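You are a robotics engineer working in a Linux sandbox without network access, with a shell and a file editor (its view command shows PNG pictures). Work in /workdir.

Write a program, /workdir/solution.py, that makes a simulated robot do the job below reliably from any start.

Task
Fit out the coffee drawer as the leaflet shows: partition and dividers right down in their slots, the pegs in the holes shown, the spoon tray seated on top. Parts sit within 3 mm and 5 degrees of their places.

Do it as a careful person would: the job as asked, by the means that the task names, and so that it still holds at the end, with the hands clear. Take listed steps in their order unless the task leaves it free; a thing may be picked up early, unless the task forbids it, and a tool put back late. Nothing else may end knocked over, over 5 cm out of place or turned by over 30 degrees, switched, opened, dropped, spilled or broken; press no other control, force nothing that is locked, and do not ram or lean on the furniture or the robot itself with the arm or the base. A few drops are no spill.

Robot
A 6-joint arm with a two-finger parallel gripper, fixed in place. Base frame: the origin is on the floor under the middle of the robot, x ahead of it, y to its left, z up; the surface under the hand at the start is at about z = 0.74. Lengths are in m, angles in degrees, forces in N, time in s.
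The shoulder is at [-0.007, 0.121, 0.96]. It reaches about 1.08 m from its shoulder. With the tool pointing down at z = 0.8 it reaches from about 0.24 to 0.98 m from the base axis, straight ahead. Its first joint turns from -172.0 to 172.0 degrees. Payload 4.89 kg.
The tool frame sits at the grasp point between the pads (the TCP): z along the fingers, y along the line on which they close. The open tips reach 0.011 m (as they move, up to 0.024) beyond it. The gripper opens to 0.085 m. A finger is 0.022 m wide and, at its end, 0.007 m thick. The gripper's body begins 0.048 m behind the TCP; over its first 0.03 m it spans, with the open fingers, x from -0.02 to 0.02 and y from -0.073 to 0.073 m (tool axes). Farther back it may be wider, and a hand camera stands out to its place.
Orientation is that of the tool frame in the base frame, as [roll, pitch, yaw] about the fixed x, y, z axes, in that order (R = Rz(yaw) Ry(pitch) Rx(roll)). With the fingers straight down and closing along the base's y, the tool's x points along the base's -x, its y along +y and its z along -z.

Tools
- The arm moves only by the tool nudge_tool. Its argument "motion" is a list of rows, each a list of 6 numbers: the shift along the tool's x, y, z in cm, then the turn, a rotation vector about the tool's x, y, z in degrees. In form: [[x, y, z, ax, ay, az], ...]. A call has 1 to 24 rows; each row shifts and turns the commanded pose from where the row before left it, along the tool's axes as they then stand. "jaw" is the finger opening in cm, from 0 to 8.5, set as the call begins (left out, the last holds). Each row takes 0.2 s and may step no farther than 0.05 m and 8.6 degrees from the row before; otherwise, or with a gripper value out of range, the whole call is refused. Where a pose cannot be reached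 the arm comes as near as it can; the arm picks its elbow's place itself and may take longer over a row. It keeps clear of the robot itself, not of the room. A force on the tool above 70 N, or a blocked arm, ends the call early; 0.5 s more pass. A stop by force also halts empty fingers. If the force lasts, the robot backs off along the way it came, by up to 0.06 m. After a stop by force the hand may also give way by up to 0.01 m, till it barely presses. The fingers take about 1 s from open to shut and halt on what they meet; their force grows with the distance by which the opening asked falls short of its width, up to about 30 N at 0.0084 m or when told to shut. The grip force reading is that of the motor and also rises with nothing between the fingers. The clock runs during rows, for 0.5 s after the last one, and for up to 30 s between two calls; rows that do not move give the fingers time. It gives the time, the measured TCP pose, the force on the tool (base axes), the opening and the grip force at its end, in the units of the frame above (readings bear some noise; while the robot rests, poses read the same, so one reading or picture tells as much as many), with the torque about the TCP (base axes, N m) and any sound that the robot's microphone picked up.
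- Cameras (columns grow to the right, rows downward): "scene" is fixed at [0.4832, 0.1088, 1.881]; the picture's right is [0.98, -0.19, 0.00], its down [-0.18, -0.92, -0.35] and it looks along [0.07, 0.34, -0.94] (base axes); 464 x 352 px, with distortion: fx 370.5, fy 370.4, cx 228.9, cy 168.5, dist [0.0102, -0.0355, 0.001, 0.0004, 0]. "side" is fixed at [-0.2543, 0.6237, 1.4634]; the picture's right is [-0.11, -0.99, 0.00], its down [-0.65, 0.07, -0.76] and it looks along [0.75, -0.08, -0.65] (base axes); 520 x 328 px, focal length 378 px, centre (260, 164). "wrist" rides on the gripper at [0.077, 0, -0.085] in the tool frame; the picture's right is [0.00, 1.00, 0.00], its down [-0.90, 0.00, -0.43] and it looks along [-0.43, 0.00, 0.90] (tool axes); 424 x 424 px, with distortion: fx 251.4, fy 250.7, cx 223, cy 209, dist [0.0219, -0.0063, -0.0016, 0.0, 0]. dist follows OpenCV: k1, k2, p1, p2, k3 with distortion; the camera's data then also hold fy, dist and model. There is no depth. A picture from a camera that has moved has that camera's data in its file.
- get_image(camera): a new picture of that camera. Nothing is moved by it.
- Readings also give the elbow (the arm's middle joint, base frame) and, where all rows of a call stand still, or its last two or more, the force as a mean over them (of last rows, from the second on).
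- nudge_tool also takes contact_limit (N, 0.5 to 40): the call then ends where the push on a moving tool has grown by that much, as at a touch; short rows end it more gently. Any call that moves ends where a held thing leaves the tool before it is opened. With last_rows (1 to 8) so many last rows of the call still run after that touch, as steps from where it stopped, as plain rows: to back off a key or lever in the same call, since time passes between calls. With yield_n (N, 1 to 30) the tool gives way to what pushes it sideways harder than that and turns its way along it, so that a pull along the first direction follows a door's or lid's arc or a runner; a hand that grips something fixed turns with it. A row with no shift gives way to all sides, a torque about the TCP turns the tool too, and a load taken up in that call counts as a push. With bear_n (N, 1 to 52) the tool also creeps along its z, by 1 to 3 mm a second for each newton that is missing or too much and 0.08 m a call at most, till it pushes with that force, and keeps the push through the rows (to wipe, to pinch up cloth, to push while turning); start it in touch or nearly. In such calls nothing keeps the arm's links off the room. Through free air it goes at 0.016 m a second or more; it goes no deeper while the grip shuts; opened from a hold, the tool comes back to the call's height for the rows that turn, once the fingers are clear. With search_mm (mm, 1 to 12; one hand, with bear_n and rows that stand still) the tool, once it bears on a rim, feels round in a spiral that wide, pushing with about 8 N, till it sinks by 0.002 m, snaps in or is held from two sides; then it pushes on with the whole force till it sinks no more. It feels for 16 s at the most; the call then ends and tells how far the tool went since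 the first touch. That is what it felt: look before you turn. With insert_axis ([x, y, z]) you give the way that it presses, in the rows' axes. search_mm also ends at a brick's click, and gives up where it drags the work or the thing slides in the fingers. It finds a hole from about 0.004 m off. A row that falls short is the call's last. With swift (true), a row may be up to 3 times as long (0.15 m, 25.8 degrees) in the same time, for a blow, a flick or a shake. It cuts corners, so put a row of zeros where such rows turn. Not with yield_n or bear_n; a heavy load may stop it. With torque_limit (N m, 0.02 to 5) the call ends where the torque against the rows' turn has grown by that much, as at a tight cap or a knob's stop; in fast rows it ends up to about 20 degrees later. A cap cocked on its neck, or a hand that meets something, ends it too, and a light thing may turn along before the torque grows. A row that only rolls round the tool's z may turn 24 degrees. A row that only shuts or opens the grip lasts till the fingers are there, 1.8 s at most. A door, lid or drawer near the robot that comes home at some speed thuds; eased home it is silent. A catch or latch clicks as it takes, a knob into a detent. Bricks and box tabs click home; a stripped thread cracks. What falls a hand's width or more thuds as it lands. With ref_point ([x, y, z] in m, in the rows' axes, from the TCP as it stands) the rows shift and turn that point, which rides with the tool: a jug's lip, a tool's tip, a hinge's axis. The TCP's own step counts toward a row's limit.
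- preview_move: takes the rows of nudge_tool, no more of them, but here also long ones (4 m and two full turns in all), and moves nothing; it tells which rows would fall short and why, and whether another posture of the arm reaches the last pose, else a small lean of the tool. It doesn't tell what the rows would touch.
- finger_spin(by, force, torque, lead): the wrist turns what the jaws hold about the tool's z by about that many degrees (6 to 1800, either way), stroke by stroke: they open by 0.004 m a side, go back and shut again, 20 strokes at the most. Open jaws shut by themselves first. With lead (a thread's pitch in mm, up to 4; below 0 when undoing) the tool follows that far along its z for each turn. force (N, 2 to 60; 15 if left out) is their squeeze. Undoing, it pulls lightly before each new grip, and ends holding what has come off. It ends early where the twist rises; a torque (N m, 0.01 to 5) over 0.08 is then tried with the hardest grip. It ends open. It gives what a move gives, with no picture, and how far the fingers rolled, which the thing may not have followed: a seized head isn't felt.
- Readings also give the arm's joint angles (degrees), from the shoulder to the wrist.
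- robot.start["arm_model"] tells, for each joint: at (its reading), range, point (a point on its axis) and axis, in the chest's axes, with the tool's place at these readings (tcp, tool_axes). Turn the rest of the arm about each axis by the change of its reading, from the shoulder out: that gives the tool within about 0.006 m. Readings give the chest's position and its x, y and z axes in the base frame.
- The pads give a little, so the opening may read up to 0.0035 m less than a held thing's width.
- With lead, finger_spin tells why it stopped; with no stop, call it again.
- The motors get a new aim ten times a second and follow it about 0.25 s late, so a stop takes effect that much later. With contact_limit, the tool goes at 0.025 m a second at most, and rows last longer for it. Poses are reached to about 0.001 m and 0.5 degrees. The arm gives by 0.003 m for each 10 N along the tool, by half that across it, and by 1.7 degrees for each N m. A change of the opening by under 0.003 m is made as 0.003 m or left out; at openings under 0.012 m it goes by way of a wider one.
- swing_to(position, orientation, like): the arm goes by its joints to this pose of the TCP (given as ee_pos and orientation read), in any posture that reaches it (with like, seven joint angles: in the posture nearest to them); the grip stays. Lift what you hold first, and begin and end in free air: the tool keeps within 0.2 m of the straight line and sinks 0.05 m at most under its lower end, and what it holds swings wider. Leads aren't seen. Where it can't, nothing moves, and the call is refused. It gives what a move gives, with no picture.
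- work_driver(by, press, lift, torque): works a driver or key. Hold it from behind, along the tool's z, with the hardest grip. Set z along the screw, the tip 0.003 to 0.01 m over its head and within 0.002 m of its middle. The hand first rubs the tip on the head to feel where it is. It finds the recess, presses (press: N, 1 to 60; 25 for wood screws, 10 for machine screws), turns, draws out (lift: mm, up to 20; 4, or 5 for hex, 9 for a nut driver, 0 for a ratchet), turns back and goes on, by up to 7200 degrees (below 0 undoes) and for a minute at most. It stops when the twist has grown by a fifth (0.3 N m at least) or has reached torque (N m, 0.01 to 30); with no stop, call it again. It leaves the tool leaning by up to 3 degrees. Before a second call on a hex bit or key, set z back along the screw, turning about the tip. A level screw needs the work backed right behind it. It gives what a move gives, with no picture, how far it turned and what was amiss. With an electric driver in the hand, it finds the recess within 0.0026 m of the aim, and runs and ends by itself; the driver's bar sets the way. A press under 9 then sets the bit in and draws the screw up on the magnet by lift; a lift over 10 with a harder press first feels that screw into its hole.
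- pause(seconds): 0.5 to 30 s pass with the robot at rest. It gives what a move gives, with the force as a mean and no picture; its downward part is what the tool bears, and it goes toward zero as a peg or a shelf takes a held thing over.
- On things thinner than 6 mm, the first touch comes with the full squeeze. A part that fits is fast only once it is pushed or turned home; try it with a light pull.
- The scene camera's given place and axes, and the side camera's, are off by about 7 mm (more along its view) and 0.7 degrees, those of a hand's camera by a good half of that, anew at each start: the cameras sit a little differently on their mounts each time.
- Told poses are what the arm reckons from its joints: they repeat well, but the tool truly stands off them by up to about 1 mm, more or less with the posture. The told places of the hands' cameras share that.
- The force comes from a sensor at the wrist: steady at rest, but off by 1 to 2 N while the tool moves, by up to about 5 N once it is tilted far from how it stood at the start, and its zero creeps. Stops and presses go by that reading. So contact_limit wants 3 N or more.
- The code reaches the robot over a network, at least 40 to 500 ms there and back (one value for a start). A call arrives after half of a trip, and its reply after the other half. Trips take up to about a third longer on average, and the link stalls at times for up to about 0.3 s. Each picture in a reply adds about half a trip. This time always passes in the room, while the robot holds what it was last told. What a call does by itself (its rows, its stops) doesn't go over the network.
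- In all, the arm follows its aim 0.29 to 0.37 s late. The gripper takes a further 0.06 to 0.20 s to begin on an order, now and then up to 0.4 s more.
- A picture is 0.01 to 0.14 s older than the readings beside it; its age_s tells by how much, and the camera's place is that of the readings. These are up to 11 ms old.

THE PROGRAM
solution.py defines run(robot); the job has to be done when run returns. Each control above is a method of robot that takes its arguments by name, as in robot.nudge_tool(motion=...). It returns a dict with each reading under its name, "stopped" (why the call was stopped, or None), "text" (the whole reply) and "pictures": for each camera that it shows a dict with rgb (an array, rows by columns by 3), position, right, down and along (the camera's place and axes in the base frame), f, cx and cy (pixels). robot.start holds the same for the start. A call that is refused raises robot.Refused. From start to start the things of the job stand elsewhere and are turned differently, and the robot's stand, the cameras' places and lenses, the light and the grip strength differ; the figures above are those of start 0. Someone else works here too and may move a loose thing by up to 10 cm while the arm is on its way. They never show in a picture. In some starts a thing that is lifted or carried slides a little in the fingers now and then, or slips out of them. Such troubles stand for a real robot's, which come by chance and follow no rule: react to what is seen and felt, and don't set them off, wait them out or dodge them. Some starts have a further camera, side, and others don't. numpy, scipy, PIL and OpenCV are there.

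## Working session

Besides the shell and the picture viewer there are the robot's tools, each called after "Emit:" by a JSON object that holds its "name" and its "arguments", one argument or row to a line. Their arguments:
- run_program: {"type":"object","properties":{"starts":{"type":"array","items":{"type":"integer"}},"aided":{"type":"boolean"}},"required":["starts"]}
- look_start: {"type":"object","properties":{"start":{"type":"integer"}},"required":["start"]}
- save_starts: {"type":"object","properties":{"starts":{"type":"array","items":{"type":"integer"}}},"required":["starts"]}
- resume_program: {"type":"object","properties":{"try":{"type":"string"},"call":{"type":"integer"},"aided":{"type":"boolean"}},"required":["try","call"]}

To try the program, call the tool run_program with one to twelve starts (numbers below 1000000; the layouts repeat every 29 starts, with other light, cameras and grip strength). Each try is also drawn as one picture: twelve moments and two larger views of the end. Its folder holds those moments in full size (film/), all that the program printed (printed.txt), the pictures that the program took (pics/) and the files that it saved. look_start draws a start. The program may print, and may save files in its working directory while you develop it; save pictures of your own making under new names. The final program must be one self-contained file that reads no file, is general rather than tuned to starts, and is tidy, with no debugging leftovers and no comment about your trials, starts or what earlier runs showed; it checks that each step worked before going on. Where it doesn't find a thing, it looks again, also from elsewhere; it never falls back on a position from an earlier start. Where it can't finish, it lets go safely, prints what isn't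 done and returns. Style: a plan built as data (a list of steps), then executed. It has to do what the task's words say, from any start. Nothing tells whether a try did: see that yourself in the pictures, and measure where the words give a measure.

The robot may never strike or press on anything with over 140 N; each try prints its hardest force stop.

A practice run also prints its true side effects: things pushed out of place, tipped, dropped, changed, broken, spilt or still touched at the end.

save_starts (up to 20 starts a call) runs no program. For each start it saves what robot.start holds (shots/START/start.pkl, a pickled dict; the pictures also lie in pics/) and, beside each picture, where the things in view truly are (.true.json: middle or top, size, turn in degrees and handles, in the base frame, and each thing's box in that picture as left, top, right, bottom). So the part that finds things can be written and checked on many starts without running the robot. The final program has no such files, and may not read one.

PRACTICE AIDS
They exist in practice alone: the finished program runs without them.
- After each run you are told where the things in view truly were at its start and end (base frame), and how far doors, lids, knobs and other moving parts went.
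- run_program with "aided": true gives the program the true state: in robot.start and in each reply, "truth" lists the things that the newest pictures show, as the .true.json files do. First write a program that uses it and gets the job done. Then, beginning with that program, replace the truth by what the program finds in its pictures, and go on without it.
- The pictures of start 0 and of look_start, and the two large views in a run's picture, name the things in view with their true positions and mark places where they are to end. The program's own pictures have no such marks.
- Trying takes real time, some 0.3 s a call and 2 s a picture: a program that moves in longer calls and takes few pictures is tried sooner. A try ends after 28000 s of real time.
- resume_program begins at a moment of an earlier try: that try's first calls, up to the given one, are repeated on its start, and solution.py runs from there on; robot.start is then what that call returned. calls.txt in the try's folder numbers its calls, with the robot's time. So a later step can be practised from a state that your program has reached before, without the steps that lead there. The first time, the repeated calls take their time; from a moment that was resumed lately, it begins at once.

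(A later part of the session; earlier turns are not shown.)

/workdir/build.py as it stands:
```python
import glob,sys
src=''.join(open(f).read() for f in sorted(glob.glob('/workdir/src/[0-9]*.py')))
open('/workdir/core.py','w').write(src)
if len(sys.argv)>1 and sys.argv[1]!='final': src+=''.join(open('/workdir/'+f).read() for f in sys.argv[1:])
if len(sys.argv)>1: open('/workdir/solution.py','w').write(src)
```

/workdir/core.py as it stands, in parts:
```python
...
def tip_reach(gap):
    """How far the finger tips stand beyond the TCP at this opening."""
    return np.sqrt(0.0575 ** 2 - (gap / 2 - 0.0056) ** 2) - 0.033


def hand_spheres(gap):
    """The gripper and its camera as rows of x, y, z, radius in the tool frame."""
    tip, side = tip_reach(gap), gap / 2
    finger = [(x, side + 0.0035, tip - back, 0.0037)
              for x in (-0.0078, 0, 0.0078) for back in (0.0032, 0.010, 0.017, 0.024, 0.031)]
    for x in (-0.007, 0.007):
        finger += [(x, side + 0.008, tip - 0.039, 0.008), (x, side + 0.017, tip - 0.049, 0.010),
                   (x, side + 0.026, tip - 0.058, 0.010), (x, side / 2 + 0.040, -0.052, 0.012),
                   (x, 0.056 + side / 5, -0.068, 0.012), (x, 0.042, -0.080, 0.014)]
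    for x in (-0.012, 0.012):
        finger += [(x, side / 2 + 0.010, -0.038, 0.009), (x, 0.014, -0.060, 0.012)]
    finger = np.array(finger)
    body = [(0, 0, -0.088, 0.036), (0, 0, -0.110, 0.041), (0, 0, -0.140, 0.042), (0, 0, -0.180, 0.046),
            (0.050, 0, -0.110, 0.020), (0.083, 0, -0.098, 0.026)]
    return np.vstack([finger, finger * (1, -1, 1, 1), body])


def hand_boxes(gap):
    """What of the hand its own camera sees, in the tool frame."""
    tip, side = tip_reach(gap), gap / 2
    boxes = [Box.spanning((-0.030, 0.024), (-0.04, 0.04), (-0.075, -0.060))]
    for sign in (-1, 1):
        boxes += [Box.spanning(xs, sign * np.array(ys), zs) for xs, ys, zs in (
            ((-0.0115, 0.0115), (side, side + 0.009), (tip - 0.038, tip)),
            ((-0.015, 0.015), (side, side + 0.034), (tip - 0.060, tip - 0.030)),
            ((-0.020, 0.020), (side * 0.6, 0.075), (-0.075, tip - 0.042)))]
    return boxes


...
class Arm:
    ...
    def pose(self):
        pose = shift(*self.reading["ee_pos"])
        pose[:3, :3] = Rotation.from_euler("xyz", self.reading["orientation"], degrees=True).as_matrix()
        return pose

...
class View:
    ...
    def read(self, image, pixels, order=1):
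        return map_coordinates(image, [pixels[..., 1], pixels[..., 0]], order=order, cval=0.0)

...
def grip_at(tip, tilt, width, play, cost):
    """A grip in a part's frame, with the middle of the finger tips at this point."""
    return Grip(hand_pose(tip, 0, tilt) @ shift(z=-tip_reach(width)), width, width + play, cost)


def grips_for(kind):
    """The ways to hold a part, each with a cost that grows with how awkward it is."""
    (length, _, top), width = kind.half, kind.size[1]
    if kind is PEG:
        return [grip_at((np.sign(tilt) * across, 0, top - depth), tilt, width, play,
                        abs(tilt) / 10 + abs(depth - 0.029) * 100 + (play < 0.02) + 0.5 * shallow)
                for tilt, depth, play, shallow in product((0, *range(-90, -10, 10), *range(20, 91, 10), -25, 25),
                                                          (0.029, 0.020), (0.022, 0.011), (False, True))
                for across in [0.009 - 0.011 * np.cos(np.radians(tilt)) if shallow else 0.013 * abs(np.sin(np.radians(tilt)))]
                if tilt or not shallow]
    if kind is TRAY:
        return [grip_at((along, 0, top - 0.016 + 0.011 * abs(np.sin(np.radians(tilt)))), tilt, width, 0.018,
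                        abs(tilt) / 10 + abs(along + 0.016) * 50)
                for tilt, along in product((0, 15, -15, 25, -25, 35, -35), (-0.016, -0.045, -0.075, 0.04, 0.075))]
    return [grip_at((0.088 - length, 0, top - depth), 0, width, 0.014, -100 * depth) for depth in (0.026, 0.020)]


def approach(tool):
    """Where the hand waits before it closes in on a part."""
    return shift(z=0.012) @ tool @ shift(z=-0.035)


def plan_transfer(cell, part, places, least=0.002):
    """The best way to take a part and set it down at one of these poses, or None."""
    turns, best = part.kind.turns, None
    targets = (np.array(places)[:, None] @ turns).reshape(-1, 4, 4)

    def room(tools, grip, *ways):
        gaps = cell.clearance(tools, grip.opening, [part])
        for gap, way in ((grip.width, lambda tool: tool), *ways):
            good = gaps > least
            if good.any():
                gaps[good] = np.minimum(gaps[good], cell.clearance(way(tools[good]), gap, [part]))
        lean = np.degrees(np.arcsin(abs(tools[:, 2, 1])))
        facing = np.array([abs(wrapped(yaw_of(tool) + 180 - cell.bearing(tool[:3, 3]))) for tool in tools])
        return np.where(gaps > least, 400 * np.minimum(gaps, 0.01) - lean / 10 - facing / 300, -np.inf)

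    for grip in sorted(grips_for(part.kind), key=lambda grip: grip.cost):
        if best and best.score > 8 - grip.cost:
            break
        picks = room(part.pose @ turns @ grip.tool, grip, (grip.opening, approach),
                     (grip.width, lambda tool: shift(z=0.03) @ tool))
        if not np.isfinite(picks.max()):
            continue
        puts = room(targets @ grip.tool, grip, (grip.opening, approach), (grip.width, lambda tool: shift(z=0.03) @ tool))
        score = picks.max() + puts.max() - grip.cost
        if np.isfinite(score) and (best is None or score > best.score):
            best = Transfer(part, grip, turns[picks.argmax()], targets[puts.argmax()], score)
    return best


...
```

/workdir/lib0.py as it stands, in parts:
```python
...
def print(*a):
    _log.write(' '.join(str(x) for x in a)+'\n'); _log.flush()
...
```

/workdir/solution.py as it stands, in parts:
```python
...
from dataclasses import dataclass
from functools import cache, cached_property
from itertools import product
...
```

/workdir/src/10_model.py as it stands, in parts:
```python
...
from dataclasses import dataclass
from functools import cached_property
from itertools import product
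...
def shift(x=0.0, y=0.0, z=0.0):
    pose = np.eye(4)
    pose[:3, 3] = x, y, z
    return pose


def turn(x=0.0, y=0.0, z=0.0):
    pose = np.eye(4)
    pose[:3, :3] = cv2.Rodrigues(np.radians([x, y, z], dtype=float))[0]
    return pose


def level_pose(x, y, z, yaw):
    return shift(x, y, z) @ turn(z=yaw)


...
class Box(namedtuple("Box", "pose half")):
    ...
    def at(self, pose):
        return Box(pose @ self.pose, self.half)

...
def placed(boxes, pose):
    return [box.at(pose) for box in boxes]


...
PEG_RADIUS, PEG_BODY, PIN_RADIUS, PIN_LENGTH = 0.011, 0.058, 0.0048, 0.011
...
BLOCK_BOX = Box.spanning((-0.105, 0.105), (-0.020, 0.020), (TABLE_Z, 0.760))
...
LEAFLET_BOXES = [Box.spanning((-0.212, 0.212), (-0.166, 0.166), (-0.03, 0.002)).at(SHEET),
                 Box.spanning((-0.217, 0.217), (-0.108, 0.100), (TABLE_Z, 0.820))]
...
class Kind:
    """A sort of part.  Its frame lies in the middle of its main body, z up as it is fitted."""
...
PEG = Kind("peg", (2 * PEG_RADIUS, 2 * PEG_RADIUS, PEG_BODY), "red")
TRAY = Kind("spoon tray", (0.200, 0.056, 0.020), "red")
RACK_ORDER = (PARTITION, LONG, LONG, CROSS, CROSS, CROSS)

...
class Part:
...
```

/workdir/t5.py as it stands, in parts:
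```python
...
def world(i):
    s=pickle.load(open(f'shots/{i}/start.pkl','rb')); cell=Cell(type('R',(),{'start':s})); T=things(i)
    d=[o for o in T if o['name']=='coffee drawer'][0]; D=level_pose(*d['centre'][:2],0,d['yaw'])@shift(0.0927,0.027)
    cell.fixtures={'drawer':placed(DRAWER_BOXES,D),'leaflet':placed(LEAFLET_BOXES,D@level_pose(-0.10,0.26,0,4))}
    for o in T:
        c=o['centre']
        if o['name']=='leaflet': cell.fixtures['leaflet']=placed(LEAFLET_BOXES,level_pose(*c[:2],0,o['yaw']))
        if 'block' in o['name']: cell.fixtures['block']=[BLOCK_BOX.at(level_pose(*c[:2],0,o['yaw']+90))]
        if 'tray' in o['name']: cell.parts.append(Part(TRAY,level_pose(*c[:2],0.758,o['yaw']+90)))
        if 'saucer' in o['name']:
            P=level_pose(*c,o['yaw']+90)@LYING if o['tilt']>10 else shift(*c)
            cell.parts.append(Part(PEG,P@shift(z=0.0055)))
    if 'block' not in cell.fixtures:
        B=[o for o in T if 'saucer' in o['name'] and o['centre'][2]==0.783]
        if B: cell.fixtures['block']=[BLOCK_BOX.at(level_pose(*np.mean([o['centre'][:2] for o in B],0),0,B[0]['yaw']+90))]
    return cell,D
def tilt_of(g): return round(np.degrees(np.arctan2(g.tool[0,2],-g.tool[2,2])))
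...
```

View /workdir/v/a.png

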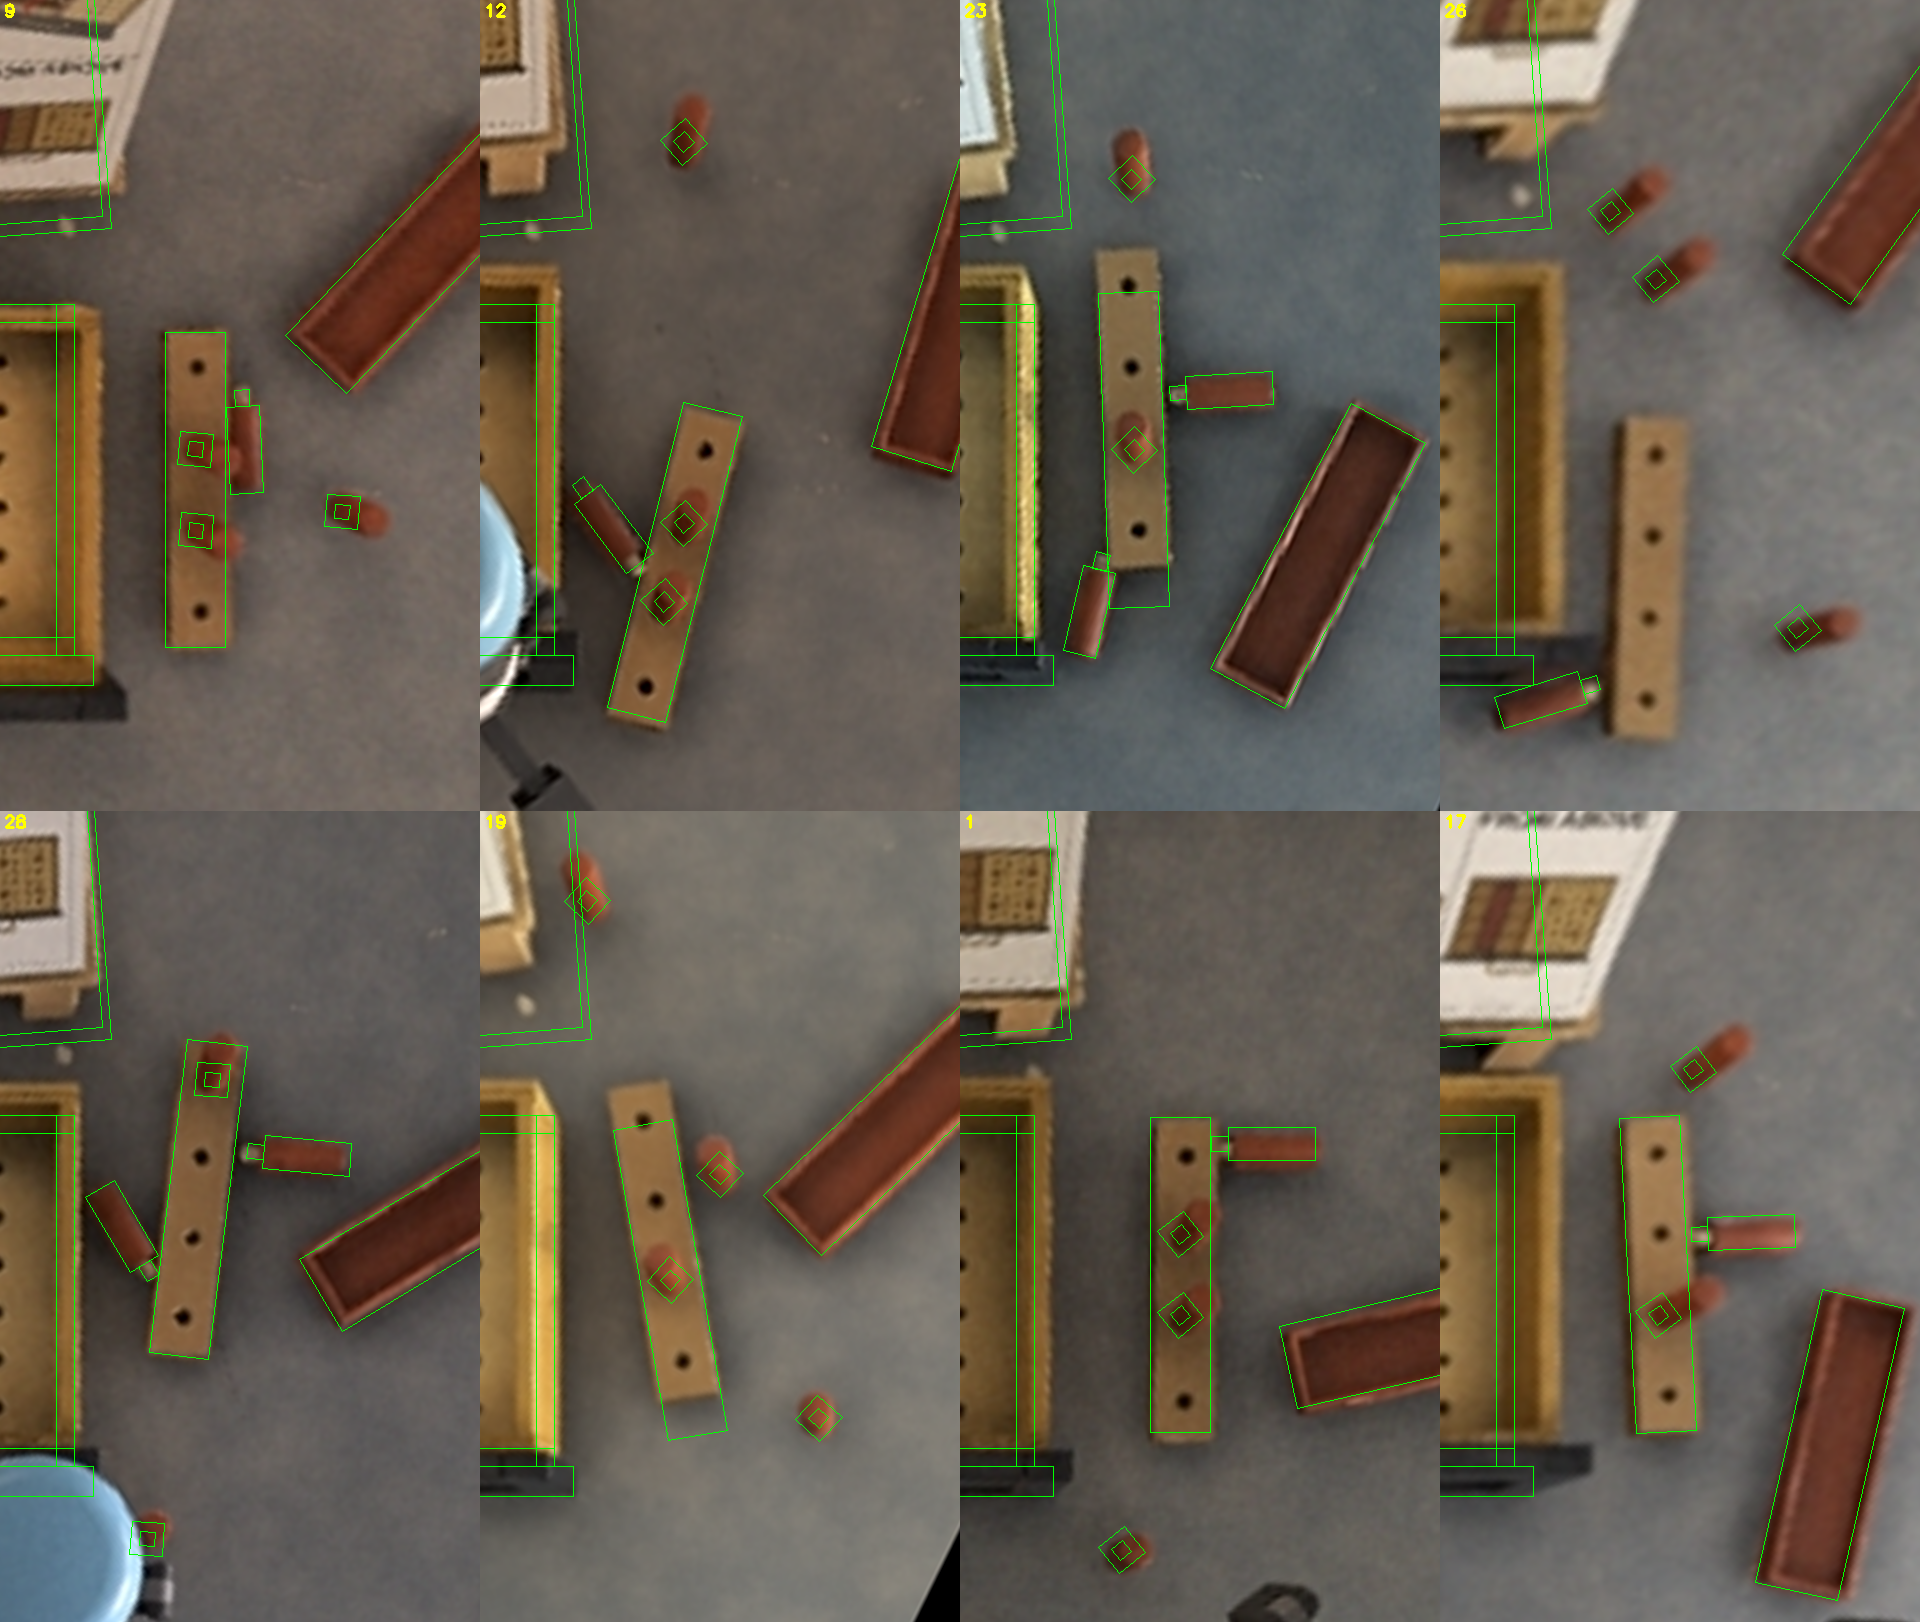

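```bash
cd /workdir && python3 - <<'E'
s=open('/workdir/src/20_arm.py').read()
a=s.index('def hand_spheres'); b=s.index('def hand_boxes')
s=s[:a]+'''@cache
def hand_spheres(gap):
    """The gripper and its camera as rows of x, y, z, radius in the tool frame."""
    tip, side = tip_reach(gap), gap / 2
    swing = np.arccos((side - 0.0056) / 0.0575) - 1.0
    crank = (0.0306 + 0.0318 * np.cos(swing), -0.0835 + 0.0318 * np.sin(swing))
    knuckle, hinge = (side + 0.0255, tip - 0.051), (side + 0.0075, tip - 0.0445)
    links = (((side + 0.0037, tip - 0.0035), (side + 0.0037, tip - 0.035), 0.0038, (-0.0076, 0, 0.0076)),
             ((side + 0.007, tip - 0.038), knuckle, 0.007, (-0.007, 0.007)),
             (knuckle, crank, 0.008, (0,)), (crank, (0.0306, -0.0835), 0.010, (0,)),
             (hinge, (0.0132, -0.0775), 0.008, (-0.012, 0.012)))
    finger = np.array([(x, y, z, radius) for start, end, radius, xs in links for x in xs
                       for y, z in np.linspace(start, end, int(norm(np.subtract(end, start)) / radius / 1.4) + 2)]
                      + [(0, 0.018, -0.083, 0.022), (0, 0.012, -0.100, 0.031)])
    body = [(0, 0, -0.122, 0.040), (0, 0, -0.148, 0.042), (0, 0, -0.180, 0.046),
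            (0.050, 0, -0.110, 0.020), (0.083, 0, -0.098, 0.026)]
    return np.vstack([finger, finger * (1, -1, 1, 1), body])


'''+s[b:]
open('/workdir/src/20_arm.py','w').write(s)
s=open('/workdir/src/10_model.py').read()
s=s.replace("from functools import cached_property","from functools import cache, cached_property")
s=s.replace('''RACK_ORDER =''','''BLOCK = Kind("peg block", (0.210, 0.040, 0.020), "brown")
RACK_ORDER =''')
open('/workdir/src/10_model.py','w').write(s)
s=open('/workdir/src/55_grasp.py').read()
a=s.index('def grips_for'); b=s.index('def approach')
s=s[:a]+'''def peg_grips():
    """Grips across a peg, from its head or its side, and at a pinch from its pin's side or end to end."""
    width, top = 2 * PEG_RADIUS, PEG_BODY / 2
    for tilt, depth, play in product((0, 20, 25, *range(30, 141, 10)), (0.029, 0.020, 0.042), (0.022, 0.009)):
        lean, upright = np.sin(np.radians(tilt)), abs(np.cos(np.radians(tilt)))
        cost = tilt / 10 + abs(depth - 0.029) * 100 + 2 * (play < 0.02)
        for sign in (1, -1)[:1 + (tilt > 0)]:
            yield grip_at((sign * 0.013 * lean, 0, top - depth), sign * tilt, width, play, cost)
            if tilt >= 40:
                yield grip_at((sign * (0.009 - 0.011 * upright), 0, top - depth), sign * tilt, width, play, cost + 0.5)
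    for aside, past in product((0, -0.005, 0.005), (0.009, 0.006)):
        grip = grip_at((aside, 0, -past), 0, PEG_BODY + PIN_LENGTH, 0.012, 14 + 100 * (abs(aside) - past))
        yield grip._replace(tool=shift(z=-PIN_LENGTH / 2) @ turn(x=90) @ grip.tool)


@cache
def grips_for(kind):
    """The ways to hold a part, least awkward first."""
    (length, _, top), width = kind.half, kind.size[1]
    if kind is PEG:
        grips = peg_grips()
    elif kind in (TRAY, BLOCK):
        grips = [grip_at((along, 0, top - 0.016 + 0.011 * abs(np.sin(np.radians(tilt)))), tilt, width, 0.016,
                         abs(tilt) / 10 + abs(along + 0.016) * 50)
                 for tilt, along in product((0, 15, -15, 25, -25, 35, -35), (-0.016, -0.045, -0.075, 0.04, 0.075))]
    else:
        grips = [grip_at((0.088 - length, 0, top - depth), 0, width, 0.014, -100 * depth) for depth in (0.026, 0.020)]
    return sorted(grips, key=lambda grip: grip.cost)


'''+s[b:]
s=s.replace("for grip in sorted(grips_for(part.kind), key=lambda grip: grip.cost):","for grip in grips_for(part.kind):")
open('/workdir/src/55_grasp.py','w').write(s)
s=open('/workdir/t5.py').read()
s=s.replace("""            cell.parts.append(Part(PEG,P@shift(z=0.0055)))""","""            if i==12 and o['tilt']>10: P=P@turn(x=180)
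            cell.parts.append(Part(PEG,P@shift(z=0.0055)))""")
s=s.replace("""    return cell,D""","""    if i==23: cell.fixtures['block']=placed(cell.fixtures['block'],shift(*(D[:3,1]*0.027)))
    if i==19: cell.fixtures['leaflet']=placed(LEAFLET_BOXES,D@level_pose(-0.135,0.29,0,4))
    if i==26: cell.fixtures['block']=[BLOCK_BOX.at(D@level_pose(0.188,-0.066,0,88))]
    return cell,D""")
s=s.replace("""{x and (tilt_of(x.grip),round(x.score,1))}] \"""","""{x and (tilt_of(x.grip),round(x.grip.width*1e3),round(x.grip.opening*1e3),float(round(x.score+x.grip.cost,1)),int(np.degrees(np.arcsin((p.pose@x.turn@x.grip.tool)[2,1]))),int(np.degrees(np.arccos(-(p.pose@x.turn@x.grip.tool)[2,2]))))}] \"
                if x is None:
                    b=cell.fixtures.pop('block'); x=plan_transfer(cell,p,st); cell.fixtures['block']=b; out+=f"[no block {x and (tilt_of(x.grip),x.grip.opening,round(x.score+x.grip.cost,1))}]\"""")
open('/workdir/t5.py','w').write(s)
E
python3 build.py; python3 -c "
from core import *; print(len(hand_spheres(0.03)), len(grips_for(PEG)))"; python3 t5.py 0 1 9 12 16 17 19 22 23 26 28
```

```text
115 312
0: 0(7.9) 0(7.8) -40(3.3) L-50(-0.9) 15(4.0)  2.7
1: 0(7.9) 0(7.8) 0(7.8) [LNONE stage (80, 22, 44, 3.9, 0, 10)] 0(5.4)  7.0
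9: 0(7.9) 0(7.9) 0(7.9) [LNONE stage (63, 69, 81, 4.0, 0, 0)] 25(1.9)  6.1
12: 0(7.9) 0(7.9) -40(3.4) [LNONE stage (120, 22, 31, 3.7, 0, 30)] 25(3.3)  6.9
16: 0(7.9) 0(7.8) -40(3.4) [LNONE stage (80, 22, 44, 3.9, 0, 10)] 0(5.5)  7.8
17: 0(7.9) 0(7.8) 0(7.9) [LNONE stage (70, 22, 44, 4.2, 0, 19)] 0(5.4)  7.3
19: 0(7.9) 0(7.8) 0(7.8) -40(2.9) 0(5.4)  1.0
22: 0(7.9) 0(7.9) 0(7.9) [LNONE stage (50, 22, 44, 4.3, 0, 40)] 15(4.1)  7.7
23: 0(7.9) 20(4.8) [LNONE stage None] [no block (63, 0.081, np.float64(4.4))][LNONE stage (80, 22, 44, 3.9, 0, 10)] 0(5.4)  14.3
26: 0(7.9) 0(7.8) -20(5.5) [LNONE stage (-120, 22, 44, 2.8, 0, 30)] 25(1.9)  7.8
28: 0(7.9) 0(7.7) L-60(-1.0) [LNONE stage None] [no block (63, 0.081, np.float64(4.2))]0(5.4)  9.9
```

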